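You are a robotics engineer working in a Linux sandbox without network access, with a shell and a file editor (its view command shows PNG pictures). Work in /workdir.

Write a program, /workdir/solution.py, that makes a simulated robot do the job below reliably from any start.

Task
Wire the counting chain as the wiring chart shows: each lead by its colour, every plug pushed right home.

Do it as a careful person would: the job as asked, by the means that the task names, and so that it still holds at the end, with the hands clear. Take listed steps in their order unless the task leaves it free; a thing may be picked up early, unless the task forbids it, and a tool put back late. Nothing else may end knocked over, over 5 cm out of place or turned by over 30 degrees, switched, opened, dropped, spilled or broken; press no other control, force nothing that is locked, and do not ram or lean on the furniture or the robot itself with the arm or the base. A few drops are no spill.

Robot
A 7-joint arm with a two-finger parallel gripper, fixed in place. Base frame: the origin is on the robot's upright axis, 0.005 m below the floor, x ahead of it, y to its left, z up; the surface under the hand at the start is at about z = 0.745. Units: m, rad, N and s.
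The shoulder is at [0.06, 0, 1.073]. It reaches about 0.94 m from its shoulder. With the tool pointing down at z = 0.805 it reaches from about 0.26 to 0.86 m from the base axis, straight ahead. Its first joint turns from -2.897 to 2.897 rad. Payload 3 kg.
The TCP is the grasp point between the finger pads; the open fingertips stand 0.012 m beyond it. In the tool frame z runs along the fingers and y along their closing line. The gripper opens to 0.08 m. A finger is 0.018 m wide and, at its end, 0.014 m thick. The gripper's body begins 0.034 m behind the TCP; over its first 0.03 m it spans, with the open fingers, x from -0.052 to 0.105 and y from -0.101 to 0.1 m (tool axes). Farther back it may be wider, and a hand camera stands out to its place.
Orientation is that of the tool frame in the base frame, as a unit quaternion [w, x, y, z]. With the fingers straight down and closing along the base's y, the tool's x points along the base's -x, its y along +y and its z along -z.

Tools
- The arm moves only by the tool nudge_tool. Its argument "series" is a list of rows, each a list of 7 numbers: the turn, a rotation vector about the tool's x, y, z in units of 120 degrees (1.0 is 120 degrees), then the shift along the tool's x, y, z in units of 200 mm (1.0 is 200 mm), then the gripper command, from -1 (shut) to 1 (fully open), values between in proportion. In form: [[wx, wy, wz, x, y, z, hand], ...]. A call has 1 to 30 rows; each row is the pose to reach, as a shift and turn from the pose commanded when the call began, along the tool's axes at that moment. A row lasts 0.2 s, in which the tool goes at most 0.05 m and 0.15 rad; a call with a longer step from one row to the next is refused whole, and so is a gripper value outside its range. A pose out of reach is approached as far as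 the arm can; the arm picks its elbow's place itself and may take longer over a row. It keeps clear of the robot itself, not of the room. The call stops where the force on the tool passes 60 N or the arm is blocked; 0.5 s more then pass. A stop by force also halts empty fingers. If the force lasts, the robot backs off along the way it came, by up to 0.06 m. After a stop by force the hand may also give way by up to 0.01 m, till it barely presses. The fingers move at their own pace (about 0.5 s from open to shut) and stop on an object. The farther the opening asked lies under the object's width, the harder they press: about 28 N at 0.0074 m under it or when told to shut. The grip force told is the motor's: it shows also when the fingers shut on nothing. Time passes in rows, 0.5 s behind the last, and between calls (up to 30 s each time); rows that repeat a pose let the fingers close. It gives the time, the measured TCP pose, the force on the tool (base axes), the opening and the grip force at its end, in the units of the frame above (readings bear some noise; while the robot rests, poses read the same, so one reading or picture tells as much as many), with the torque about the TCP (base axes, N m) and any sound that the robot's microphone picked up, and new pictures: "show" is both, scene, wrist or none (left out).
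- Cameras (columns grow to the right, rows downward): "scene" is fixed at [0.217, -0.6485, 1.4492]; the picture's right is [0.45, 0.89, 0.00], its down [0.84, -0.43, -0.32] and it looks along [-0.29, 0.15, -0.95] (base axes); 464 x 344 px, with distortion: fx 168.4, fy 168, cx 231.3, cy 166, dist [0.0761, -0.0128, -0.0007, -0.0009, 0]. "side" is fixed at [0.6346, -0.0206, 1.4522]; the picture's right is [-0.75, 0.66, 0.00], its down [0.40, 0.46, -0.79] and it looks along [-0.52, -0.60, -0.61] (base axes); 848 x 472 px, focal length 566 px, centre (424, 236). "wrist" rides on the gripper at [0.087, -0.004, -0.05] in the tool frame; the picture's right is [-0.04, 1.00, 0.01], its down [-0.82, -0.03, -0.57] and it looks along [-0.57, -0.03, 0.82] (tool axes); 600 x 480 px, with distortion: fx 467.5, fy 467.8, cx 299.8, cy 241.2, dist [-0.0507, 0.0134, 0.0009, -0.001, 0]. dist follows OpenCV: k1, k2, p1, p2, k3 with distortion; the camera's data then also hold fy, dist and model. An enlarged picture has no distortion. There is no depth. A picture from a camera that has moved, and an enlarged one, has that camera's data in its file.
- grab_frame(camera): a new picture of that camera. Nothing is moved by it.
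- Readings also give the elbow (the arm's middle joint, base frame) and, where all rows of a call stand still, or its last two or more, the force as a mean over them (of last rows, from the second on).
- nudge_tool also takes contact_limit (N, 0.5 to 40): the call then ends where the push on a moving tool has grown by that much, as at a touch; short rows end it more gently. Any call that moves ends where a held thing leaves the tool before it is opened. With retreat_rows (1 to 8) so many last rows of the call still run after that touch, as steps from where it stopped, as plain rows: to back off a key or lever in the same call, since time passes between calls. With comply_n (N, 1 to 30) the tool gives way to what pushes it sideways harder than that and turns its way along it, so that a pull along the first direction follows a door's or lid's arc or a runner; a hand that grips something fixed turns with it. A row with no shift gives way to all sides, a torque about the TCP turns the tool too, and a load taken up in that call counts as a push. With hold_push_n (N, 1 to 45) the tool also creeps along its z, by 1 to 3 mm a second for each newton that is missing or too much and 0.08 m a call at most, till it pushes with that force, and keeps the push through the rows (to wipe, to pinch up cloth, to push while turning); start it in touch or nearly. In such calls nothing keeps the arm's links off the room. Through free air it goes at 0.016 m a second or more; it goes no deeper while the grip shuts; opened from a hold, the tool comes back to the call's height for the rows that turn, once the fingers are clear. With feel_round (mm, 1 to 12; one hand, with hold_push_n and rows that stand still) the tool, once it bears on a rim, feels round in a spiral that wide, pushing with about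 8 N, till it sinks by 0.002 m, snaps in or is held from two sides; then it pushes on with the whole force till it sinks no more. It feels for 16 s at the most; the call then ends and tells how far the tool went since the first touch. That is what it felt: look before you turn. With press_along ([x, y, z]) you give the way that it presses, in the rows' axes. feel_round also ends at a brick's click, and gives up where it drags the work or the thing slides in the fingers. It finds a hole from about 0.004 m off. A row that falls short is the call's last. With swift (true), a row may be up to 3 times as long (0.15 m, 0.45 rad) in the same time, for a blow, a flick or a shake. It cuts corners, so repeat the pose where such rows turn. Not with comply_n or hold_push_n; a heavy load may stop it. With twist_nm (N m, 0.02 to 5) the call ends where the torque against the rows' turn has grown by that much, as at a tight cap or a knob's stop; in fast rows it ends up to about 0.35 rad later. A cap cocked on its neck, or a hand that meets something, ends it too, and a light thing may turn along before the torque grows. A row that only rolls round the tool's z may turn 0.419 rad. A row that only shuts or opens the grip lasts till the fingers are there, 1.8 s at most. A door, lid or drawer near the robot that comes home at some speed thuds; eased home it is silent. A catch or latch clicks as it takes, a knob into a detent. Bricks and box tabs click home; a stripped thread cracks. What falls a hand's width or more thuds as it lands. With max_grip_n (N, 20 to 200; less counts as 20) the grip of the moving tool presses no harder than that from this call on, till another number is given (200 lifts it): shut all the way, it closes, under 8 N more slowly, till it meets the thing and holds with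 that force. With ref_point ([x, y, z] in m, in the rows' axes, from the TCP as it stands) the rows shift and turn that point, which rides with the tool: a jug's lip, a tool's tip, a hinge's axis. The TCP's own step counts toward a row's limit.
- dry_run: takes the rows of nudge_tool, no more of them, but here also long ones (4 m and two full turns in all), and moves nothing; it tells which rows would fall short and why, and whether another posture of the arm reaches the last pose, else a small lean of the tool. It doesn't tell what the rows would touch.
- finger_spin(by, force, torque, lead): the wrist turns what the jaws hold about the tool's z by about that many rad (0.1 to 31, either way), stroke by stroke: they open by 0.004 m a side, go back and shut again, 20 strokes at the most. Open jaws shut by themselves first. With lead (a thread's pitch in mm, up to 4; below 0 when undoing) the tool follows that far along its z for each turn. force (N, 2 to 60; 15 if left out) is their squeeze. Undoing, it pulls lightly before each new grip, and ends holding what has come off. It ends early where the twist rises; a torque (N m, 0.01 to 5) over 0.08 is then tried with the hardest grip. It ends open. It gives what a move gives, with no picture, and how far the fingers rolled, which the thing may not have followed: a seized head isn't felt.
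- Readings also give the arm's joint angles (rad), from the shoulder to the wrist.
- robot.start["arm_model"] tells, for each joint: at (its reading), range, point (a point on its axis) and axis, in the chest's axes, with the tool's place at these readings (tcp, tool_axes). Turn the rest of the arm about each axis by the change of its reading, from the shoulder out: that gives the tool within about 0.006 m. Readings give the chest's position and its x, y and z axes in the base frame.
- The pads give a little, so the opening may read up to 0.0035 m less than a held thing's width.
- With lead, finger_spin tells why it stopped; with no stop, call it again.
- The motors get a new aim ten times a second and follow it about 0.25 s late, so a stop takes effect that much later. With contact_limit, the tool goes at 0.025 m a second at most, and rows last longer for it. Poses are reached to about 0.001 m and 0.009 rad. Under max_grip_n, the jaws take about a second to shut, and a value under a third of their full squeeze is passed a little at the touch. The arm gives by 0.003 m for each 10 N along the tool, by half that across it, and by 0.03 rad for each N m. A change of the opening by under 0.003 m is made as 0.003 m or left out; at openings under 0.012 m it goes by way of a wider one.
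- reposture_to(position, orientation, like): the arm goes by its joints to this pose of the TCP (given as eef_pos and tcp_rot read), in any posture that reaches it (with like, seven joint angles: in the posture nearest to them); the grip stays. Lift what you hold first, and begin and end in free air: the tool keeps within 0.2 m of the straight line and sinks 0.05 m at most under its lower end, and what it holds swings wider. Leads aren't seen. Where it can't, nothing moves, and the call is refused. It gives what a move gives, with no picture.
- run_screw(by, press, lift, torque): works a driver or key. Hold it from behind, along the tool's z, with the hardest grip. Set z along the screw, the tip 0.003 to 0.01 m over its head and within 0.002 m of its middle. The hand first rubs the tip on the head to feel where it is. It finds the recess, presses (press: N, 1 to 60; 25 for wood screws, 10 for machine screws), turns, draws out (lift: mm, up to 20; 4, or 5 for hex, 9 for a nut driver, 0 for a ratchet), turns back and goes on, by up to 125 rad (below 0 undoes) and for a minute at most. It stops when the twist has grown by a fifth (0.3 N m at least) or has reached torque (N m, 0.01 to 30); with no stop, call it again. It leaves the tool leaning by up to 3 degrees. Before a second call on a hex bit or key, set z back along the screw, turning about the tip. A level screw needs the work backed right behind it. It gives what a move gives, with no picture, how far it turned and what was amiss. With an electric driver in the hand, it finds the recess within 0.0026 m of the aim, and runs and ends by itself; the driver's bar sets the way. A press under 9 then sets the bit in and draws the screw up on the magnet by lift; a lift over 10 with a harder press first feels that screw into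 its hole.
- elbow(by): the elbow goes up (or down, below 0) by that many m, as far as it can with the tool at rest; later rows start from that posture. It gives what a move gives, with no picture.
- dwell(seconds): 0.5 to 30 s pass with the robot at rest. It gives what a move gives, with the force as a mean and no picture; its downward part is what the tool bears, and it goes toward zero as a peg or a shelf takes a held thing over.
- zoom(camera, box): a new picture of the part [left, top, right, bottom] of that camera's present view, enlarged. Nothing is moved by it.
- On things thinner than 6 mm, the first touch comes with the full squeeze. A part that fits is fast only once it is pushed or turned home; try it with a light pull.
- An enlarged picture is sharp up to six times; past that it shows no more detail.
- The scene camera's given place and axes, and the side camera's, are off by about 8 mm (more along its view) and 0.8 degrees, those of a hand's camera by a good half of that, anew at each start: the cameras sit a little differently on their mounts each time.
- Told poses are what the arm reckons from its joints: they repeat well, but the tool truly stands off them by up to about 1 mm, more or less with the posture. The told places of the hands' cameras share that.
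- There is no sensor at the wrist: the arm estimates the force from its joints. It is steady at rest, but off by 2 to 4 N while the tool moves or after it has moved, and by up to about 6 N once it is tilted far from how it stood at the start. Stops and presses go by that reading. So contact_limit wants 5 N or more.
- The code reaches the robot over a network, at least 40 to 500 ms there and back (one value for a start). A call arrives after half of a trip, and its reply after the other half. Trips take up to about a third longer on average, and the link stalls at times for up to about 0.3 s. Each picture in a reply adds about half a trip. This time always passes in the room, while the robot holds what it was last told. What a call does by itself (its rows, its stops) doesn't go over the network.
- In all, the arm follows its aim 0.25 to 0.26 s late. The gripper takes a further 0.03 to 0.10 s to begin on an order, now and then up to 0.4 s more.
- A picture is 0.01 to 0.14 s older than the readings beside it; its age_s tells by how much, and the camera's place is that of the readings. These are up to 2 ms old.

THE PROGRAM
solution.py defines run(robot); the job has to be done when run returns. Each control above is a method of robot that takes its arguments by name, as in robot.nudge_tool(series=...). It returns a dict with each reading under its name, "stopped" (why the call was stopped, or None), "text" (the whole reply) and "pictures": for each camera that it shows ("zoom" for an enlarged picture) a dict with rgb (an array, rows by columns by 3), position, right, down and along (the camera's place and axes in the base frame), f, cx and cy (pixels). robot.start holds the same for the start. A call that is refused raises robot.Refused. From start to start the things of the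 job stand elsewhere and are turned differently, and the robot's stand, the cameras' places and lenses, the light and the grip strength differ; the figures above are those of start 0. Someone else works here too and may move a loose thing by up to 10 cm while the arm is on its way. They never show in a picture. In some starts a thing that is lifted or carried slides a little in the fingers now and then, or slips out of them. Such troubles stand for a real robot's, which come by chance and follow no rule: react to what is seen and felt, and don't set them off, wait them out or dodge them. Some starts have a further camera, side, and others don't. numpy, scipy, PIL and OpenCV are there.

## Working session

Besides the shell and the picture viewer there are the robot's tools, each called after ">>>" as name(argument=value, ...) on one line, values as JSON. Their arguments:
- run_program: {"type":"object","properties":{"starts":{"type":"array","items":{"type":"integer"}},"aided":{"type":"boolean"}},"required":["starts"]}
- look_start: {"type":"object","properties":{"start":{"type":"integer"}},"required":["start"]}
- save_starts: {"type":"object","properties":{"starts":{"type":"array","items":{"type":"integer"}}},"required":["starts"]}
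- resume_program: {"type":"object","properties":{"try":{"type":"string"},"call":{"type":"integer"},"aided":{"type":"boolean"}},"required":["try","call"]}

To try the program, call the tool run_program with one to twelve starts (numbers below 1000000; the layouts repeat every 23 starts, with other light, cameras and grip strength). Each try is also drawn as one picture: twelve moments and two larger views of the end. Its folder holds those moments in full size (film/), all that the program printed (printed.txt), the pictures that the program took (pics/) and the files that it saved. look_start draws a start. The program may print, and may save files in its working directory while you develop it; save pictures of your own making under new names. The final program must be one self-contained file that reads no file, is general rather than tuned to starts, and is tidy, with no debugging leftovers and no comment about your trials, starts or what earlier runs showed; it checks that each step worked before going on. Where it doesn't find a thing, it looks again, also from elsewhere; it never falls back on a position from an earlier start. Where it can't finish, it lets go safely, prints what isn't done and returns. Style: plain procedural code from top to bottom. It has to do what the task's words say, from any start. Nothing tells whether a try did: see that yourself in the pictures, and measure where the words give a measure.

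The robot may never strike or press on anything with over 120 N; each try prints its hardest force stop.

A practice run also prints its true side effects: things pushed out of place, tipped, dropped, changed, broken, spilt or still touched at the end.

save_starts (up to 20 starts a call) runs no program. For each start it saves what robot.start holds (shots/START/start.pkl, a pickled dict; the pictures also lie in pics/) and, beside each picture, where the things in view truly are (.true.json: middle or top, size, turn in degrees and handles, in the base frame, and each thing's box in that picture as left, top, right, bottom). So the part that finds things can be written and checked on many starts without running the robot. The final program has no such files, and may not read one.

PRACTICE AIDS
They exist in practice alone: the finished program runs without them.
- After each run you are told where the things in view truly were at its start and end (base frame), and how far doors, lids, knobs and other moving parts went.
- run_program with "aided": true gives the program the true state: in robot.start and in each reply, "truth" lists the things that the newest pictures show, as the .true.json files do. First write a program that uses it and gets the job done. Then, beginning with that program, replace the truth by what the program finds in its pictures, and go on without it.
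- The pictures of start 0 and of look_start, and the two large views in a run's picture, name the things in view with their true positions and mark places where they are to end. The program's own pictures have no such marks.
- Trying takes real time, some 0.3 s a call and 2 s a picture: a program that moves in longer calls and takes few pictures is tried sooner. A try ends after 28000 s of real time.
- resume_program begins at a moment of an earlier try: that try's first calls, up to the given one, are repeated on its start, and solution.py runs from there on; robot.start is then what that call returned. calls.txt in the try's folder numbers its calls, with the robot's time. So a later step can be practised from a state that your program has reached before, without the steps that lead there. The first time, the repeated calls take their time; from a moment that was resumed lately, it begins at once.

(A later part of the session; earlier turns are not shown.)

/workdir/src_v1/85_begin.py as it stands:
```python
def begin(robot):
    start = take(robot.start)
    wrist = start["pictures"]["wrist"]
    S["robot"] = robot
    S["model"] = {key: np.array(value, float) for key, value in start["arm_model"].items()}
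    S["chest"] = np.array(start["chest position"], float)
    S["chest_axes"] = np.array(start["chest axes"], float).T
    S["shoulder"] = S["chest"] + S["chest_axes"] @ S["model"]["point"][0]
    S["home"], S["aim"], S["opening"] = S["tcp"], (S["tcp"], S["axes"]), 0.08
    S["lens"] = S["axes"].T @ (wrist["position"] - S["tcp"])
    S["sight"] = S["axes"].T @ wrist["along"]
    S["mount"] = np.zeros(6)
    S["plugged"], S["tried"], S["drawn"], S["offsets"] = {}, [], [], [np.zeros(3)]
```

```bash
cd /workdir && cat src/50_leads.py
```

```text
# ---------------------------------------------------------------- finding leads and plugs

def lead_colours(picture):
    """For each lead, how strongly each pixel has its colour."""
    if "leads" not in picture:
        image = cv2.GaussianBlur(balanced(picture["rgb"]), (0, 0), 0.7)
        hue = cv2.cvtColor(image, cv2.COLOR_RGB2HSV)[..., 0]
        strength = np.ptp(image, axis=-1) / (image.max(-1) + 0.15)
        picture["leads"] = {colour: strength * ramp(np.abs((hue - own + 180) % 360 - 180), 30, 18)
                            for colour, own in HUES.items()}
    return picture["leads"]


def cells(points):
    """Map cells (column, row) of base-frame points."""
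    return (to_bench(points)[..., :2] - [MAP_U[0, 0], MAP_V[0, 0]]) * 1000


def from_cells(column, row, height):
    return on_bench(MAP_U[0, 0] + column / 1000, MAP_V[0, 0] + row / 1000, height)


def table_map(pictures):
    """For each lead, a top view of where its colour lies on the table."""
    points = on_bench(MAP_U, MAP_V, 0.005)
    open_table = (MAP_V > 0.003) | (np.abs(MAP_U) > 0.37)
    nearest = np.full(MAP_U.shape, np.inf)
    masks = {colour: np.zeros(MAP_U.shape, np.float32) for colour in HUES}
    for picture in pictures:
        pixels = project(picture, points)
        rays = points - picture["position"]
        in_tool = rays @ picture["tool"]
        distance = np.linalg.norm(rays, axis=-1)
        short_of_fingers = -in_tool[..., 0] < 1.2 * in_tool[..., 2]
        better = in_view(picture, pixels, 2) & short_of_fingers & open_table & (distance < nearest)
        nearest[better] = distance[better]
        for colour, strength in lead_colours(picture).items():
            flat = sample(strength, pixels)
            full = np.maximum(cv2.dilate(flat, np.ones((9, 9))), 0.3)
            masks[colour][better] = ramp(flat / full, 0.35, 0.75)[better]
    return masks


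def detect_plugs(masks, colour):
    """The loose plugs of one colour in a table map, the clearest first."""
    mask = masks[colour]
    covered = np.clip(sum(masks.values()) - mask, 0, 1)
    bulk = cv2.GaussianBlur(mask, (0, 0), 4.5)
    along, across = (a.ravel() for a in np.meshgrid(np.arange(-24.0, 24.1), np.arange(-12.0, 12.1)))
    side = np.abs(across)
    barrel = (np.abs(along) < 9.5) & (side < 6.5)
    inside = [barrel & (across > 2), barrel & (across < -2), barrel & (along > 4), barrel & (along < -4),
              (along < -11) & (along > -22) & (side < 2.5)]
    outside = [(np.abs(along) < 10) & (side > 8.5), (along > 11) & (side < 7.5), (along < -12) & (side > 5.5)]
    angles = np.arange(0, 2 * np.pi, np.radians(7.5))[:, None]
    pattern = np.stack([along * np.cos(angles) - across * np.sin(angles),
                        along * np.sin(angles) + across * np.cos(angles)], -1)
    peaks = np.argwhere((bulk > 0.48) & (bulk == cv2.dilate(bulk, np.ones((11, 11)))))
    found = []
    for row, column in sorted(peaks.tolist(), key=lambda peak: -bulk[peak[0], peak[1]])[:10]:
        centres = np.array([(column + i, row + j) for i in (-3, -1.5, 0, 1.5, 3) for j in (-3, -1.5, 0, 1.5, 3)])
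        spots = (centres[:, None, None] + pattern).reshape(-1, len(along), 2)
        own, hidden = sample(mask, spots), sample(covered, spots)
        parts = [np.minimum(own + 0.5 * hidden, 1)[:, part].mean(1) for part in inside]
        parts += [1 - own[:, part].mean(1) for part in outside]
        score = 0.6 * np.mean(parts, 0) + 0.4 * np.min(parts, 0)
        centre, angle = centres[score.argmax() // len(angles)], angles[score.argmax() % len(angles), 0]
        front = centre + 500 * BARREL * np.array([np.cos(angle), np.sin(angle)])
        found.append({"colour": colour, "score": score.max(), "place": from_cells(*front, PLUG_RADIUS),
                      "heading": S["rack"][3] - np.pi / 2 - angle, "pitch": 0.0})
    plugs = []
    for plug in sorted(found, key=lambda plug: -plug["score"]):
        if plug["score"] > 0.68 and all(np.linalg.norm(grip_point(plug) - grip_point(p)) > 0.012 for p in plugs):
            plugs.append(plug)
    return plugs


def plug_axis(plug):
    return unit(plug["heading"]) * np.cos(plug["pitch"]) + UP * np.sin(plug["pitch"])


def grip_point(plug):
    return plug["place"] - GRIP_BACK * plug_axis(plug)


def tail(plug):
    return plug["place"] - TAIL * plug_axis(plug)


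def barrel_outline(plug, eye):
    """Points on the coloured part's outline as seen from `eye`, and the outward direction at each."""
    axis = plug_axis(plug)
    toward = eye - plug["place"]
    behind = toward @ axis < 0
    toward = toward - axis * (toward @ axis)
    graze = np.arccos(min(0.9, PLUG_RADIUS / np.linalg.norm(toward)))
    toward /= np.linalg.norm(toward)
    side = np.cross(axis, toward)
    marks = [(-back, PLUG_RADIUS, sign * graze, 0) for back in np.linspace(0.002, 0.017, 7) for sign in (-1, 1)]
    marks += [(-back, 0.0042 - 0.175 * (back - 0.021), sign * graze, 0) for back in (0.0245, 0.026, 0.0275)
              for sign in (-1, 1)]
    marks += [(0.0, PLUG_RADIUS, angle, 1) for angle in np.linspace(-0.8, 0.8, 8)]
    marks += [(-BARREL - 0.0006, 0.0062, sign * (2.05 if behind else 1.1), -1) for sign in (-1, 1)]
    ahead, radius, angle, end = np.array(marks).T[..., None]
    radial = toward * np.cos(angle) + side * np.sin(angle)
    return plug["place"] + axis * ahead + radial * radius, axis * end + radial * (end <= 0)


def refine_plug(plug, pictures):
    """Fit a plug's place, heading and pitch to its colour edges. None if it isn't there."""
    def posed(values):
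        return dict(plug, place=values[:3], heading=values[3], pitch=values[4])

    first = np.r_[plug["place"], plug["heading"], plug["pitch"]]
    leeway = np.array([0.01, 0.01, 0.003 if len(pictures) > 1 else 0.0002, 1.0, 0.2 if len(pictures) > 1 else 0.02])
    eyes = [camera_frame(picture)[0] for picture in pictures]
    values = first
    for reach in (0.005, 0.003, 0.002):
        edges = []
        for picture, eye in zip(pictures, eyes):
            points, outward = barrel_outline(posed(values), eye)
            pixels = project(picture, points)
            normals = project(picture, points + 0.001 * outward) - pixels
            normals /= np.linalg.norm(normals, axis=1, keepdims=True) + 1e-9
            scale = picture["f"] / np.linalg.norm(eye - values[:3])
            steps = np.arange(-reach * scale - 2, reach * scale + 2, 0.25)
            profiles = sample(lead_colours(picture)[plug["colour"]],
                              pixels[:, None] + steps[:, None] * normals[:, None])
            fall = -ndimage.gaussian_filter1d(profiles, 4, axis=1, order=1, mode="nearest")
            clear = (fall.max(1) > 0.008) & in_view(picture, pixels, 4)
            edges.append((pixels + steps[fall.argmax(1), None] * normals, normals / scale, clear))

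        def misses(values):
            errors = [((project(picture, barrel_outline(posed(values), eye)[0]) - edge) * normals).sum(1)[clear]
                      for picture, eye, (edge, normals, clear) in zip(pictures, eyes, edges)]
            return np.concatenate([error / 0.0004 for error in errors] + [(values - first) / leeway])

        fit = least_squares(misses, values, loss="soft_l1", x_scale=[0.001] * 3 + [0.05] * 2, max_nfev=25)
        values = fit.x
    agreeing = np.sum(np.abs(fit.fun[:-5]) < 2) / (len(pictures) * len(points))
    return dict(posed(values), agreeing=agreeing) if agreeing > 0.6 else None


def trace_cable(masks, colour, start, end):
    """The cable's course as points 5 mm apart; with no `start`, from as far back as it can be followed."""
    own = cv2.GaussianBlur(masks[colour], (0, 0), 1.2)[::2, ::2]
    any_lead = cv2.dilate(sum(masks.values()), np.ones((3, 3)))[::2, ::2]
    cost = (1 / (0.03 + own + 0.12 * np.minimum(any_lead, 1))).ravel()
    index = np.arange(own.size).reshape(own.shape)
    links = [(index[:, :-1], index[:, 1:], 1.0), (index[:-1], index[1:], 1.0),
             (index[:-1, :-1], index[1:, 1:], 1.414), (index[:-1, 1:], index[1:, :-1], 1.414)]
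    first, second = (np.concatenate([link[k].ravel() for link in links]) for k in (0, 1))
    length = np.concatenate([np.full(link[0].size, link[2]) for link in links])
    graph = sparse.csr_matrix((length * (cost[first] + cost[second]), (first, second)), shape=(own.size,) * 2)

    def node(point):
        return np.ravel_multi_index(np.rint(cells(point)[::-1] / 2).astype(int), own.shape, mode="clip")

    effort, previous = dijkstra(graph, directed=False, indices=node(end), return_predecessors=True)
    if start is None:
        effort[own.ravel() < 0.65] = np.inf
        nodes = [np.argmax(np.where(effort < effort.min() + 2000, effort, -1))]
    else:
        nodes = [node(start)]
    while previous[nodes[-1]] >= 0:
        nodes.append(previous[nodes[-1]])
    rows, columns = np.unravel_index(nodes, own.shape)
    course = ndimage.gaussian_filter1d(from_cells(2.0 * columns, 2.0 * rows, 0.002), 2, axis=0, mode="nearest")
    arc = np.r_[0, np.cumsum(np.linalg.norm(np.diff(course, axis=0), axis=1))]
    return np.column_stack([np.interp(np.arange(0, arc[-1] + 1e-6, 0.005), arc, course[:, k]) for k in range(3)])
```

```bash
cd /workdir && cat src/60_plan.py
```

```text
# ---------------------------------------------------------------- room for the hand

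def hand_outline(opening):
    """Points on the hand's outer edges, in the tool frame."""
    body = [(side * x, y, z) for x, z in ((0.018, -0.036), (0.023, -0.06), (0.025, -0.1)) for side in (-1, 1)
            for y in np.linspace(-0.103, 0.103, 17)]
    block = [(-0.053, y, z) for y in (-0.022, 0.0, 0.022) for z in (-0.046, -0.083)]
    camera = [(x, y, z) for x, z in ((0.075, -0.06), (0.098, -0.049), (0.113, -0.072)) for y in (-0.018, 0.0, 0.018)]
    fingers = [(x, side * (opening / 2 + y), z) for y, z in ((0.0, 0.012), (0.014, 0.012), (0.026, -0.025))
               for x in (-0.009, 0.009) for side in (-1, 1)]
    return np.array(body + block + camera + fingers)


def clearance(points):
    """The least distance from a set of points to the rack and the plugs that sit in it."""
    blocks = [(-0.33, 0.33, 0.0, BOX_TOP), (-0.21, -0.08, -0.03, 0.165), (-0.362, 0.362, 0.006, 0.012)]
    blocks += [(SOCKET_U[socket] - 0.008, SOCKET_U[socket] + 0.008, 0.05, 0.053) for socket in S["plugged"]]
    u, v, w = np.moveaxis(to_bench(points), -1, 0)
    return np.min([np.maximum(np.maximum(left - u, u - right), np.maximum(v - front, w - top)).min(-1)
                   for left, right, front, top in blocks], axis=0)


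def hand_room(position, axes, opening):
    return clearance(position + hand_outline(opening) @ axes.T)


def at_height(point, height):
    return np.r_[point[:2], S["rack"][2] + height]


def touch_height(tilt):
    """The TCP's height over the table when the fingertips touch it."""
    return 0.0123 * np.cos(tilt) + 0.009 * np.sin(tilt)


def patch(image, point, heading, along, across):
    """How many square millimetres of a map lie in a rectangle laid out from a point and a heading."""
    a, b = np.meshgrid(np.arange(*along, 0.002), np.arange(*across, 0.002))
    points = point + a[..., None] * unit(heading) + b[..., None] * unit(heading + np.pi / 2)
    return 4 * sample(image, cells(points)).sum()


def stroke(image, points, width, value):
    cv2.polylines(image, [np.rint(cells(np.array(points))).astype(np.int32)], False, value, width)


def others(bench, plugs, cable):
    """Maps of all that lies on the table, and of the plugs alone, but for these plugs and this stretch of cable."""
    colour = plugs[0]["colour"]
    own = bench["masks"][colour].copy()
    foreign = sum(bench["masks"].values()) - own
    stroke(own, cable, 14, 0)
    for plug in plugs:
        stroke(own, [plug["place"], tail(plug)], 26, 0)
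        stroke(foreign, [plug["place"], plug["place"] + TIP * plug_axis(plug)], 16, 0)
    bodies = np.zeros_like(own)
    for lead in bench["leads"]:
        for other in lead["plugs"]:
            if all(other is not plug for plug in plugs):
                stroke(bodies, [other["place"] + ahead * plug_axis(other) for ahead in (-0.015, 0.012)], 14, 1)
    return np.minimum(own + foreign + bodies, 1), bodies


def free_space(image):
    """A map of the distance to the nearest thing in a map."""
    return cv2.distanceTransform((image < 0.5).astype(np.uint8), cv2.DIST_L2, 3) / 1000


def arch_depth(points, colours):
    """How deep points lie in the ground that these leads hang over once they are plugged in."""
    u, v, _ = np.moveaxis(to_bench(points), -1, 0)
    depth = np.full(u.shape, -1.0)
    for colour in colours:
        left, right = SOCKET_U[list(CHART[colour])]
        depth = np.maximum(depth, np.minimum(np.minimum(u - left, right - u) + 0.01, 0.225 - 0.24 * (right - left) - v))
    return depth


def finished():
    return [colour for colour, sockets in CHART.items() if S["plugged"].issuperset(sockets)]


def repeats(kind, point):
    return sum(done == kind and np.linalg.norm((place - point)[:2]) < 0.015 for done, place in S["tried"])


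# ---------------------------------------------------------------- choosing what to do

def can_reach(point, axes):
    return posture_above(at_height(point, 0.01), axes, SAFE_HEIGHT - 0.01) is not None


def grasp_heading(plug, margin):
    """The heading in which the leaning hand can take this plug off the table, or None."""
    position = at_height(grip_point(plug), touch_height(TILT))
    for heading in plug["heading"] + np.radians([0, -6, 6, -12, 12] + ([] if margin else [-17, 17])):
        axes = tool_axes(heading, TILT)
        if (abs(wrap(heading - S["rack"][3])) < 2.5 and -2.2 < wrap(heading - bearing(position))
                and hand_room(position, axes, PLUG_OPENING) > 0.004 + margin and can_reach(position, axes)):
            return heading
    return None


def crowding(bench, plug):
    """From 0 to 1: how much lies where the fingers and the camera go to take this plug."""
    everything, bodies = others(bench, [plug], plug["cable"][:16])
    point, span = grip_point(plug), PLUG_OPENING / 2 + 0.015
    area = (patch(everything, point, plug["heading"], (-0.008, 0.012), (-span, span))
            + patch(bodies, point, plug["heading"], (-0.012, 0.018), (-span, span))
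            + patch(bodies, point, plug["heading"], (-0.12, -0.1), (-0.016, 0.016)))
    return min(1.0, area / 50)


def overlaid(bench, lead):
    """How many other leads cross over this one."""
    spots = cells(lead["cable"])[None]
    hidden = sample(bench["masks"][lead["colour"]], spots) < 0.5
    return sum(np.any(hidden & (sample(mask, spots) > 0.5)) for mask in bench["masks"].values())


def follow(plug, index, path):
    """Where a plug and its cable are dragged when the cable's point `index` goes along each of some paths."""
    links = np.vstack([plug["cable"][index:1:-4], at_height(tail(plug), 0.002), at_height(plug["place"], 0.002)])
    lengths = np.linalg.norm(np.diff(links, axis=0), axis=1)
    chain = np.repeat(links[:, None], path.shape[1], 1)
    for chain[0] in path:
        for i, length in enumerate(lengths):
            gap = chain[i] - chain[i + 1]
            chain[i + 1] += gap * np.maximum(0, 1 - length / (np.linalg.norm(gap, axis=1, keepdims=True) + 1e-9))
    return chain


def lie_cost(chain, space, arches):
    """How badly a plug would lie at the end of each of these chains, with those leads plugged in."""
    pointing = chain[-1] - chain[-2]
    headings = np.arctan2(pointing[:, 1], pointing[:, 0])
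    spots = chain[-1] - pointing * GRIP_BACK / TAIL + 0.013 * UP
    ahead, aside, above = (hand_outline(PLUG_OPENING) @ tool_axes(0.0, TILT).T).T[..., None]
    room = clearance(spots[:, None] + ahead * unit(headings)[:, None] + aside * unit(headings + np.pi / 2)[:, None]
                     + above * UP)
    at_grip, at_sleeve = sample(space, cells(np.stack([spots, chain[-1]])))
    radius, slant = np.linalg.norm((spots - S["shoulder"])[:, :2], axis=1), wrap(headings - bearing(spots))
    depth = arch_depth(chain, arches)
    return (3 * ramp(room, 0.03, 0.0) + 20 * np.maximum(-room, 0)
            + 2 * ramp(at_grip, 0.032, 0.012) + ramp(at_sleeve, 0.02, 0.008)
            + 3 * ramp(np.abs(slant - 0.2), 1.3, 2.6) + 3 * ramp(radius - 0.1 * np.cos(slant), 0.70, 0.80)
            + 3 * ramp(radius + 0.25 * np.minimum(slant ** 2, 0.7), 0.56, 0.48)
            + 2 * ramp(depth[-1], -0.03, 0.02) + 20 * np.maximum(depth.max(0), 0))


def cable_grips(lead, index, everything, own):
    """Ways to take hold of a cable at one of its points, the best first: (cost, heading, slant, tilt, opening)."""
    point, course = lead["cable"][index], lead["cable"][index - 2] - lead["cable"][index + 2]
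    grips = []
    for slant in np.radians([0, -20, 20, -35, 35, -50, 50, -60, 60, -70, 70]):
        for tilt, half_finger in ((0.0, 0.009), (0.45, 0.005)):
            opening = 2 * (0.007 + half_finger * abs(np.sin(slant))) / np.cos(slant)
            for flip in (0, np.pi):
                heading = np.arctan2(course[1], course[0]) + slant + flip
                if (opening > 0.08 or abs(wrap(heading - S["rack"][3])) > 2.0 or wrap(heading - bearing(point)) < -1.7
                        or hand_room(at_height(point, touch_height(tilt)), tool_axes(heading, tilt), opening) < 0.005):
                    continue
                along, inner = (-half_finger - 0.002, half_finger + 0.003), opening / 2
                area = (patch(everything, point, heading, along, (-inner - 0.017, inner + 0.017))
                        + patch(own, point, heading, along, (inner, inner + 0.015))
                        + patch(own, point, heading, along, (-inner - 0.015, -inner)))
                grips.append((slant ** 2 + 2 * tilt + 5 * min(1.0, area / 50), heading, slant, tilt, opening))
    return sorted(grips)


def draw_pose(plan, part):
    """The tool's pose when that part of a draw is done."""
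    point = plan["point"] + part * (plan["end"] - plan["point"])
    return (at_height(point, CARRY_HEIGHT if arch_depth(plan["point"], finished()) > 0 else 0.036),
            tool_axes(plan["heading"] + part ** 2 * plan["turn"], plan["tilt"] * (1 - part ** 2)))


def plan_draw(bench, lead, arches):
    """The best way to draw a lead by its cable to where its plugs can be taken, clear of these leads' arches."""
    cable, own = lead["cable"], bench["masks"][lead["colour"]]
    everything, _ = others(bench, lead["plugs"], cable)
    space = free_space(everything)
    showing = sample(cv2.dilate(own, np.ones((3, 3))), cells(cable)[None])[0] > 0.5
    ends = on_bench(*np.meshgrid(np.arange(-0.42, 0.43, 0.03), np.arange(0.11, 0.40, 0.02)), 0.002).reshape(-1, 3)
    ends = ends[np.abs(np.linalg.norm((ends - S["shoulder"])[:, :2], axis=1) - 0.53) < 0.21]
    between = on_bench(SOCKET_U[list(CHART[lead["colour"]])].mean(), 0, 0)
    plans = []
    for index in range(5, len(cable) - (4 if lead["anchor"] is None else 26), 3):
        point = cable[index]
        grips = cable_grips(lead, index, everything, own) if showing[index - 1:index + 2].all() else []
        if not grips:
            continue
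        path = point + np.linspace(0, 1, 25)[:, None, None] * (ends - point)
        chains = [follow(plug, held, path) for plug, held in zip(lead["plugs"], (index, len(cable) - 1 - index))]
        lengths = np.linalg.norm(ends - point, axis=1)
        moved = np.max([np.linalg.norm(chain[-1] - plug["place"], axis=1)
                        for chain, plug in zip(chains, lead["plugs"])], axis=0)
        costs = (2 * repeats("draw", point) + 2 * (arch_depth(point, finished()) > 0.01) + 3 * lengths
                 + 2 * ramp(lengths, 0.09, 0.03) + 3 * ramp(moved, 0.03, 0.01)
                 + 0.4 * ramp(sample(space, cells(ends)[None])[0], 0.025, 0.01)
                 + 3 * (arch_depth(ends, finished()) > -0.02))
        for chain in chains:
            slack = 1 - np.linalg.norm(np.diff(chain, axis=0), axis=2).sum(0) / (0.02 * len(chain) - 0.01)
            costs += (lie_cost(chain, space, arches) + 3 * ramp(slack, 0.15, 0.6)
                      + 1.5 * ramp(np.linalg.norm(chain[-1] - between, axis=1), 0.3, 0.55))
        if lead["anchor"] is None:
            for one, other in (chains, chains[::-1]):
                costs += 1.5 * ramp(np.linalg.norm(other - one[-2], axis=2).min(0), 0.08, 0.02)
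        else:
            costs[np.linalg.norm(ends - lead["anchor"], axis=1) > 0.005 * (len(cable) - index) - 0.035] = np.inf
        for choice in np.argsort(costs)[:4]:
            # The hand turns with the cable's two halves, mainly with the shorter one.
            course = cable[index - 2] - cable[index + 2]
            legs = [chain[2, choice] - ends[choice] for chain in chains] + [cable[-1] - ends[choice]]
            swings = [np.arctan2(np.cross(was, leg)[2], was @ leg) for was, leg in zip((course, -course), legs)]
            swing = np.interp(index / len(cable), (0.15, 0.85), swings)
            for cost, heading, slant, tilt, opening in grips[:2]:
                off = wrap(heading - S["rack"][3]) + wrap(S["rack"][3] - bearing(ends[choice]))
                turn = np.clip(off + swing - slant, -1.6, 2.2) - off
                plans.append({"cost": costs[choice] + cost + 0.5 * abs(swing - slant - turn), "colour": lead["colour"],
                              "point": point, "end": ends[choice], "heading": heading, "turn": turn, "tilt": tilt,
                              "opening": opening})
                dbg(plans[-1].update(s=index * 5, guess=[(to_bench(c[-1, choice])[:2].round(3).tolist(), round(np.degrees(wrap(np.arctan2(*(c[-1, choice] - c[-2, choice])[1::-1]) - S["rack"][3])))) for c in chains]), quiet=True)
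    for plan in sorted(plans, key=lambda plan: plan["cost"]):
        way = [draw_pose(plan, part) for part in np.linspace(0, 1, 10)]
        if (np.isfinite(plan["cost"]) and all(hand_room(*pose, 0.02) > 0.005 for pose in way)
                and can_reach(*way[0]) and can_reach(*way[-1]) and posture(*way[5]) is not None):
            return plan
    return None


def first_plug(bench, lead):
    """Which of a lead's plugs to take, as (trouble, preference, plug); trouble from 3 up calls for a draw first."""
    space = free_space(others(bench, lead["plugs"], lead["cable"])[0])
    choices = [(np.inf, 0.0, None)]
    for plug, other in zip(lead["plugs"], lead["plugs"][::-1]):
        failures = repeats("plug", plug["place"])
        if not plug["seen"] or failures > 2 or grasp_heading(plug, 0.003) is None:
            continue
        trouble, folding = 10 * crowding(bench, plug) + 2 * failures, 0.0
        if other is not plug:
            u = SOCKET_U[plug["socket"]]
            corners = [plug["cable"][0], on_bench(u, 0.15, 0.002), on_bench(u, 0.04, 0.002)]
            path = np.vstack([np.linspace(a, b, 20) for a, b in zip(corners, corners[1:])])[:, None]
            trouble += lie_cost(follow(other, len(other["cable"]) - 1, path), space, finished())[0]
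            outward = np.sign(plug["socket"] - other["socket"])
            folding = 5 * max(0.0, 0.3 - outward * (u - to_bench(other["place"])[0]))
        choices.append((trouble, folding, plug))
    return min(choices, key=lambda choice: (choice[0] >= 3, choice[0] + choice[1]))


def in_the_way(lead, colour):
    return (arch_depth(lead["cable"], [colour]).max() > 0.015
            or any(arch_depth(plug["place"], [colour]) > -0.005 for plug in lead["plugs"]))


def choose_step(bench):
    """The next thing to do, as a function and its argument, or None.

    Loose leads are drawn out of the ground that a lead will hang over before it is plugged in."""
    options = []
    for lead in bench["leads"]:
        trouble, folding, plug = first_plug(bench, lead)
        draws = S["drawn"].count(lead["colour"])
        blockers = [other for other in bench["leads"] if other is not lead and other["anchor"] is None
                    and S["drawn"].count(other["colour"]) < 3 and in_the_way(other, lead["colour"])]
        blockers.sort(key=lambda other: overlaid(bench, other) - 10 * to_bench(other["cable"])[:, 1].mean())
        rank = (min(trouble + folding, 4) + 3 * len(blockers) + overlaid(bench, lead) + 3 * max(0, draws - 3)
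                + 10 * to_bench(lead["cable"])[:, 1].mean() - 10 * (lead["anchor"] is not None))
        dbg(lead["colour"], *[(p["socket"], p["seen"], to_bench(p["place"])[:2].round(3).tolist(), round(np.degrees(wrap(p["heading"] - S["rack"][3])))) for p in lead["plugs"]], 'len', len(lead["cable"]), 'trouble', float(trouble), 'fold', float(folding), 'block', len(blockers), 'rank', float(rank))
        options.append((rank, lead, blockers, plug, trouble < 3 + 2 * max(0, draws - 1)))
    for _, lead, blockers, plug, ready in sorted(options, key=lambda option: option[0]):
        for other in blockers:
            plan = plan_draw(bench, other, set(CHART) - {other["colour"]})
            if plan is not None:
                return draw_clear, plan
        plan = None if ready else plan_draw(bench, lead, finished())
        if plan is not None:
            return draw_clear, plan
        if plug is not None:
            return plug_in, plug
    return None
```

```bash
cd /workdir && cat src/70_act.py src/85_begin.py src/90_run.py; cat build.sh devwrap.py steps.sh f.sh
```

```text
# ---------------------------------------------------------------- looking at the table

def look_down_at(point):
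    """A close picture of a spot on the table from above, or None."""
    for heading in (S["rack"][3], bearing(point)):
        for slope in (0.25, 0.4, 0.55, 0.7):
            axes = tool_axes(heading, slope - 0.55)
            lens = axes @ S["lens"]
            eye = point - (SAFE_HEIGHT + lens[2]) * np.tan(slope) * unit(heading)
            if travel(at_height(eye - lens, SAFE_HEIGHT), axes):
                return look()
    return None


def overview(spots):
    """Pictures from high up; each shows the table from its spot (u, v) toward the robot."""
    pictures = []
    for u, v in sorted(spots, reverse=bool(to_bench(S["tcp"])[0] > 0)):
        for back in (0.38, 0.32, 0.44, 0.26):
            axes = tool_axes(S["rack"][3], np.arctan2(back, 0.5) - np.arctan(1.2))
            if travel(on_bench(u, v + back, 0.5) - axes @ S["lens"], axes, slack=0.05):
                pictures.append(look())
                break
    return pictures


def read_lead(masks, pictures, colour):
    """A lead that isn't plugged in at both ends: its cable, and its loose plugs with their sockets."""
    empty = [socket for socket in CHART[colour] if socket not in S["plugged"]]
    anchor = on_bench(SOCKET_U[sum(CHART[colour]) - empty[0]], 0.03, 0.002) if len(empty) == 1 else None
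    plugs = []
    for plug in detect_plugs(masks, colour)[:len(empty)]:
        nearest = min(pictures, key=lambda picture: np.linalg.norm(picture["position"] - plug["place"]))
        plugs.append(dict(refine_plug(plug, [nearest]) or plug, seen=True))
    ends = [tail(plug) for plug in plugs] + ([] if anchor is None else [anchor])
    while len(ends) < 2:
        # A plug that can't be made out is taken to lie where its cable ends.
        row, column = np.unravel_index(cv2.blur(masks[colour], (25, 25)).argmax(), MAP_U.shape)
        course = trace_cable(masks, colour, None, ends[0] if ends else from_cells(column, row, 0.002))
        if len(course) < 12 or masks[colour].sum() < 300:
            return None
        pointing = course[0] - course[5]
        plugs.insert(0, {"colour": colour, "seen": False, "place": course[0], "pitch": 0.0,
                         "heading": np.arctan2(pointing[1], pointing[0])})
        ends.insert(0, tail(plugs[0]))
    cable = trace_cable(masks, colour, *ends)
    for plug, course in zip(plugs, (cable, cable[::-1])):
        plug["cable"] = course
    for plug, socket in zip(sorted(plugs, key=lambda plug: to_bench(plug["place"])[0]), empty):
        plug["socket"] = socket
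    return {"colour": colour, "cable": cable, "plugs": plugs, "anchor": anchor}


def read_table(pictures):
    masks = table_map(pictures)
    leads = [read_lead(masks, pictures, colour) for colour in CHART if colour not in finished()]
    return {"masks": masks, "leads": [lead for lead in leads if lead],
            "whole": all(lead and all(plug["seen"] for plug in lead["plugs"]) for lead in leads)}


def survey_table():
    """Look over the table, and further afield if a plug is missing."""
    pictures = overview([(-0.2, -0.02), (0.2, -0.02)])
    bench = read_table(pictures)
    if bench["whole"]:
        return bench
    dbg('NOTE missing')
    return read_table(pictures + overview([(-0.36, -0.04), (-0.16, 0.14), (0.0, -0.08), (0.2, 0.14), (0.4, -0.04)]))


# ---------------------------------------------------------------- handling

def hover(point, axes):
    return travel(at_height(point, SAFE_HEIGHT), axes, descent=SAFE_HEIGHT - 0.01)


def rise():
    """Lift the empty hand clear of the leads; where one clings to it, slacken that lead and try again."""
    for _ in range(6):
        if to_bench(S["tcp"])[2] > SAFE_HEIGHT - 0.005 and np.linalg.norm(S["force"]) < TAUT:
            return
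        start = S["tcp"]
        line(at_height(start, SAFE_HEIGHT + 0.04), step=0.012, contact_limit=TAUT)
        if np.linalg.norm(S["force"]) > TAUT:
            dbg('NOTE caught', S["force"])
            eased = start + 0.025 * unit(np.arctan2(S["force"][1], S["force"][0]))
            line(start, step=0.012, contact_limit=20)
            if hand_room(eased, S["axes"], S["opening"]) > 0.003:
                line(eased, step=0.005, contact_limit=TAUT)


def touch_down(point, tilt):
    """Lower the fingertips onto the table and ease them off it again. False if something is under them."""
    floor = touch_height(tilt)
    if line(at_height(point, floor + 0.018), step=0.02):
        line(at_height(point, floor - 0.0025), step=0.003, hold=2, contact_limit=9)
    height = to_bench(S["tcp"])[2]
    dbg('touch', float(height - floor))
    line(at_height(point, height + 0.0005))
    return height < floor + 0.0025


def feel_table(bench):
    """Find the table's height by touch, at a bare spot, and fit the rack again with it."""
    space = np.minimum(free_space(sum(bench["masks"].values())), 0.06) - 0.06 * np.hypot(MAP_U, MAP_V - 0.12)
    space[(MAP_V < 0.09) | (MAP_V > 0.32) | (np.abs(MAP_U) > 0.34)] = -np.inf
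    row, column = np.unravel_index(space.argmax(), space.shape)
    spot, tilt = from_cells(column, row, 0), 0.2
    if hover(spot, tool_axes(S["rack"][3], tilt)):
        line(at_height(spot, touch_height(tilt) + 0.012), opening=PLUG_OPENING)
        line(at_height(spot, touch_height(tilt) - 0.008), step=0.001, contact_limit=7)
        if S["stopped"] and abs(to_bench(S["tcp"])[2] - touch_height(tilt)) < 0.006:
            dbg('table', float(to_bench(S["tcp"])[2] - touch_height(tilt)))
            fit_rack(S["rack_views"], S["rack"], S["tcp"][2] - touch_height(tilt), 0.0003)
        line(at_height(spot, SAFE_HEIGHT))


def draw_clear(plan):
    """Take a lead by its cable and draw it, so that its plugs come to lie where the hand can get at them."""
    S["tried"].append(("draw", plan["point"]))
    picture = look_down_at(plan["point"])
    if picture is None:
        return
    rows, columns = np.nonzero(table_map([picture])[plan["colour"]] > 0.6)
    seen = from_cells(columns, rows, 0.002)
    distance = np.linalg.norm(seen - plan["point"], axis=1)
    if not len(seen) or distance.min() > 0.012:
        dbg('NOTE cable gone')
        return
    point, tilt = seen[distance < distance.min() + 0.004].mean(0), plan["tilt"]
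    axes = tool_axes(plan["heading"], tilt)
    shortfall = 0.004 - hand_room(at_height(point, touch_height(tilt)), axes, plan["opening"])
    point = point - max(0.0, shortfall) * unit(S["rack"][3])
    if not hover(point, axes):
        return
    line(at_height(point, CARRY_HEIGHT), opening=plan["opening"])
    touch_down(point, tilt)
    grip(0.0)
    dbg('NOTE w', round(S["width"] * 1000, 1))
    if S["width"] > 0.0005:
        S["drawn"].append(plan["colour"])
        for part in (0, 1 / 3, 2 / 3, 1):
            if not haul(*draw_pose(plan, part)) or S["width"] < 0.0005:
                dbg('NOTE draw ended', part)
                break
        low = at_height(S["aim"][0], 0.02)
        if hand_room(low, S["axes"], 0.02) > 0.003:
            line(low, step=0.005, contact_limit=8)
    grip(max(0.016, S["width"] + 0.008))


def holding_plug():
    return 0.0115 < S["width"] < 0.0148


def pick_up(plug):
    """Take a plug off the table by its barrel. True if the fingers hold it."""
    above = look_down_at(plug["place"])
    seen = None if above is None else refine_plug(plug, [above])
    heading = None if seen is None else grasp_heading(seen, 0.0)
    if heading is None or not hover(grip_point(seen), tool_axes(heading, TILT)):
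        dbg('NOTE no close-up', seen is None, heading)
        return False
    dbg('above', to_bench(seen["place"]), float(np.degrees(wrap(seen["heading"] - S["rack"][3]))), float(seen["agreeing"]))
    line(at_height(grip_point(seen), CARRY_HEIGHT), opening=PLUG_OPENING)
    seen = refine_plug(seen, [above, look()])
    dbg('hover', *([None] if seen is None else [to_bench(seen["place"]), float(np.degrees(wrap(seen["heading"] - S["rack"][3]))), float(np.degrees(seen["pitch"])), float(seen["agreeing"])]))
    if seen is None or to_bench(seen["place"])[2] > 0.013 or abs(seen["pitch"]) > 0.2:
        dbg('NOTE raised')
        return False
    point = at_height(grip_point(seen), touch_height(TILT))
    if hand_room(point, S["aim"][1], PLUG_OPENING) < 0.002 or not touch_down(point, TILT):
        dbg('NOTE no touch')
        return False
    grip(0.0)
    if holding_plug():
        return True
    dbg('NOTE bad width', S["width"])
    grip(max(PLUG_OPENING, S["width"] + 0.006))
    return False


def at_socket(socket, depth, offset=(0.0, 0.0)):
    """Where the TCP stands, `depth` from the instrument's front, when the held plug is in line with a socket."""
    aside, higher = np.median(S["offsets"], axis=0) + offset
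    return on_bench(SOCKET_U[socket] + aside, depth, SOCKET_HEIGHT + touch_height(TILT) - PLUG_RADIUS + higher)


def carry_to(socket):
    """Bring the held plug in front of a socket. False if it is lost or held back on the way."""
    u, v, _ = to_bench(S["tcp"])
    square = tool_axes(S["rack"][3], TILT)
    for position, axes in ((on_bench(u, v, 0.04), None), (on_bench(u, max(v, 0.135), CARRY_HEIGHT), None),
                           (on_bench(SOCKET_U[socket], 0.125, CARRY_HEIGHT), square)):
        if not haul(position, axes) or not holding_plug():
            return False
    travel(*S["aim"], slack=0.012)
    return haul(on_bench(SOCKET_U[socket], 0.052, 0.07)) and holding_plug()


def press(position):
    """Push the held plug on from this position until it snaps home and sits firm. True if it snapped."""
    u, depth, w = to_bench(position)
    snapped = entered = False
    while depth > GRIP_BACK + SEATED - 0.018 and holding_plug():
        depth -= 0.003
        whole = line(on_bench(u, depth, w), step=0.003, hold=2)
        now, push = to_bench(S["tcp"]), -S["force"] @ unit(S["rack"][3])
        snapped = snapped or "snap" in S["text"]
        if not entered and now[1] < GRIP_BACK + TIP - 0.004:
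            u, w, entered = now[0], now[2], True
        if not whole or push > (45 if entered and not snapped else 18):
            break
    return snapped


def push_home(socket):
    """Feel the held plug's pin into a socket and push it home. True if it snapped in."""
    rim = GRIP_BACK + TIP
    for offset in ((0, 0), (0, 0.004), (0, -0.004), (0.004, 0), (-0.004, 0), (0, 0.008)):
        before = at_socket(socket, rim + 0.006, offset)
        if not holding_plug() or not haul(before):
            return False
        dbg('inhand', look() is None)
        if press(at_socket(socket, rim, offset)):
            S["offsets"].append(np.median(S["offsets"], axis=0) + to_bench(S["tcp"])[::2]
                                - to_bench(at_socket(socket, 0))[::2])
            dbg('snap', (1000 * np.r_[S["offsets"][-1], to_bench(S["tcp"])[1]]).round(1), round(-S["force"] @ unit(S["rack"][3])))
            return True
        dbg('NOTE miss', round(1000 * to_bench(S["tcp"])[1], 1), round(-S["force"] @ unit(S["rack"][3])))
        line(before, step=0.004)
    return False


def leave_socket():
    """Take the push off a seated plug, let go and back away."""
    line(S["tcp"], step=0.004)
    grip(PLUG_OPENING + 0.004)
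    haul(S["aim"][0] + 0.03 * UP - 0.01 * unit(S["rack"][3]))


def plug_in(plug):
    """Take one plug from the table to its socket; lay it back if it doesn't go in."""
    S["tried"].append(("plug", plug["place"]))
    if not pick_up(plug):
        return
    origin, axes = S["aim"]
    if carry_to(plug["socket"]) and push_home(plug["socket"]):
        S["plugged"].add(plug["socket"])
        leave_socket()
        return
    dbg('NOTE not in', S["width"])
    u, v, _ = to_bench(S["tcp"])
    if S["width"] > 0.0005 and haul(on_bench(u, max(v, 0.135), CARRY_HEIGHT)):
        haul(at_height(origin, CARRY_HEIGHT), axes)
        line(at_height(S["aim"][0], touch_height(TILT) + 0.003), step=0.005, contact_limit=8)
    grip(PLUG_OPENING)


def check_socket(socket):
    """Look whether a plug still sits right home; if that isn't plain, feel for it and push it again."""
    colour = next(colour for colour, sockets in CHART.items() if socket in sockets)
    seated = {"colour": colour, "place": on_bench(SOCKET_U[socket], SEATED, SOCKET_HEIGHT),
              "heading": S["rack"][3], "pitch": 0.0}
    picture = look_down_at(on_bench(SOCKET_U[socket], 0.04, 0))
    seen = None if picture is None else refine_plug(seated, [picture])
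    dbg('NOTE', socket, None if seen is None else (1000 * (to_bench(seen["place"]) - to_bench(seated["place"])))[:2].round(1))
    if seen is not None and np.linalg.norm(seen["place"] - seated["place"]) < 0.002:
        return
    position = at_socket(socket, GRIP_BACK + SEATED + 0.004)
    if not travel(at_height(position, SAFE_HEIGHT), tool_axes(S["rack"][3], TILT), descent=0.11):
        return
    line(position + 0.03 * UP, opening=PLUG_OPENING + 0.004)
    haul(position)
    grip(0.0)
    if S["width"] < 0.006:
        S["plugged"].remove(socket)
    dbg('NOTE felt', S["width"])
    press(S["aim"][0])
    leave_socket()
    rise()


def begin(robot):
    start = robot.start
    take(start)
    wrist = start["pictures"]["wrist"]
    S["robot"] = robot
    S["model"] = {key: np.array(value, float) for key, value in start["arm_model"].items()}
    S["chest"] = np.array(start["chest position"], float)
    S["chest_axes"] = np.array(start["chest axes"], float).T
    S["shoulder"] = S["chest"] + S["chest_axes"] @ S["model"]["point"][0]
    S["home"], S["aim"], S["opening"] = S["tcp"], (S["tcp"], S["axes"]), 0.08
    S["lens"] = S["axes"].T @ (wrist["position"] - S["tcp"])
    S["sight"] = S["axes"].T @ wrist["along"]
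    S["mount"] = np.zeros(6)
    S["plugged"], S["tried"], S["drawn"], S["offsets"] = set(), [], [], [np.zeros(2)]


def run(robot):
    begin(robot)
    if not find_rack():
        print("Not done: the instruments weren't found, so no lead is plugged in.")
        return
    feel_table(survey_table())
    for _ in range(45):
        step = choose_step(survey_table())
        if step is not None:
            action, subject = step
            dbg('STEP', subject["colour"], *([subject["socket"]] if "socket" in subject else ['draw', round(float(subject["cost"]), 1), 's', subject["s"], to_bench(subject["point"])[:2].round(3), to_bench(subject["end"])[:2].round(3), 'head', round(np.degrees(wrap(subject["heading"] - S["rack"][3]))), round(np.degrees(subject["turn"])), 'tilt', subject["tilt"], 'open', round(1000 * subject["opening"])]))
            dbg('guess', subject.get("guess"))
            action(subject)
            rise()
        if step is None or len(S["plugged"]) == len(SOCKETS):
            believed = sorted(S["plugged"])
            for socket in believed:
                check_socket(socket)
            if len(S["plugged"]) == len(believed):
                break
    overview([(0.0, -0.08)])
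    for colour, sockets in CHART.items():
        for socket in sockets:
            if socket not in S["plugged"]:
                print(f"Not done: the {colour} lead isn't in {SOCKETS[socket]}.")
#!/bin/bash
# dev build keeps dbg lines and the logging wrapper; "final" strips both
cd /workdir
if [ "$1" = final ]; then cat src/*.py | grep -v '^ *dbg(' > solution.py; else cat src/*.py devwrap.py > solution.py; fi
python3 -m py_compile solution.py && wc -l solution.py


_run=run
def run(robot):
    import pickle,sys,time,traceback
    log=[];out=open('dev.txt','w')
    class W:
        start=robot.start;Refused=robot.Refused
        def __getattr__(self,name):
            def f(**kw):
                fr=sys._getframe(1);st=[]
                while fr and len(st)<4:
                    st.append(fr.f_code.co_name);fr=fr.f_back
                try:r=getattr(robot,name)(**kw)
                except robot.Refused as e:
                    print(len(log),name,'REFUSED',e,file=out,flush=True);raise
                rr={k:v for k,v in r.items() if k!='pictures'}
                rr['pictures']={k:{a:b for a,b in v.items() if a!='rgb'} for k,v in (r.get('pictures') or {}).items()}
                log.append((name,kw,rr,st))
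                ex=[l for l in r['text'].split('\n') if l.split(':')[0] not in ('clock','eef_pos','tcp_rot','force','mean force','torque','grip_width','finger_force','joint angles','elbow','chest position','chest axes',"joints allow a turn about the tool's z of")]
                s='%d %s %s'%(len(log),name[:5],'<'.join(st[:3]))
                if 'eef_pos' in r:
                    p=np.array(r['eef_pos']);F=np.array(r.get('mean force',r['force']))
                    if 'rack' in S:F=to_bench(F+S['rack'][:3]);p=to_bench(p)
                    s+=' t=%.1f p=%s F=%s w=%.1f'%(r['clock'],(p*1000).round(1).tolist(),F.round(1).tolist(),r['grip_width']*1000)
                    if 'like' in kw:s+=' dq=%.2f dp=%.1f'%(abs(np.array(kw['like'])-r['joint angles']).max(),1000*np.linalg.norm(np.array(kw['position'])-r['eef_pos']))
                print(s,r.get('stopped') or '',' | '.join(ex) if name!='grab_frame' else '',file=out,flush=True)
                return r
            return f
    global dbg
    def dbg(*a,quiet=False):quiet or print('   #',*[np.round(x,4).tolist() if isinstance(x,(np.ndarray,float)) else x for x in a],file=out,flush=True)
    t0=time.time()
    try:_run(W())
    finally:
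        print('real time %.0f cpu %.0f'%(time.time()-t0,time.process_time()),file=out,flush=True)
        st={k:v for k,v in robot.start.items() if k!='pictures'}
        pickle.dump(dict(log=log,start=st,S={k:v for k,v in S.items() if k not in ('robot','rack_views')}),open('log.pkl','wb'))
#!/bin/bash
# compact view of a run: steps and anomalies
awk '/^[0-9]/{n=$1} /# STEP/{printf "\n%s:%s", n, substr($0,10)} /# snap/{printf " SNAP%s", substr($0,10)} /# no close|# hover None/{printf " [%s]", substr($0,6)} /# touch/{if ($3>0.002) printf " [touch %s]", $3} /REFUSED/{printf " [REFUSED]"} /stopped/&&!/as much as was asked/{printf " [%s STOP %s]", n, substr($0,index($0,"stopped"),90)} /heard/&&!/snap/{printf " [%s %s]", n, substr($0,index($0,"heard"),30)} /# NOTE/{printf " [%s]", substr($0,11)} /real time/{printf "\n%s\n",$0}' $1/dev.txt
#!/bin/bash
# f.sh run from to : log lines between two calls
awk -v a=$2 -v b=$3 '/^[0-9]/{n=$1} n>=a&&n<=b' runs/$1/dev.txt | sed 's/stops so far.*//; s/(the readings.*//; s/stopped in row [0-9]*: the force on the tool changed.*/TOUCH/; s/nudge line<//; s/repos travel</R /; s/ t=[0-9.]*//; s/, /,/g' | cut -c1-150
```

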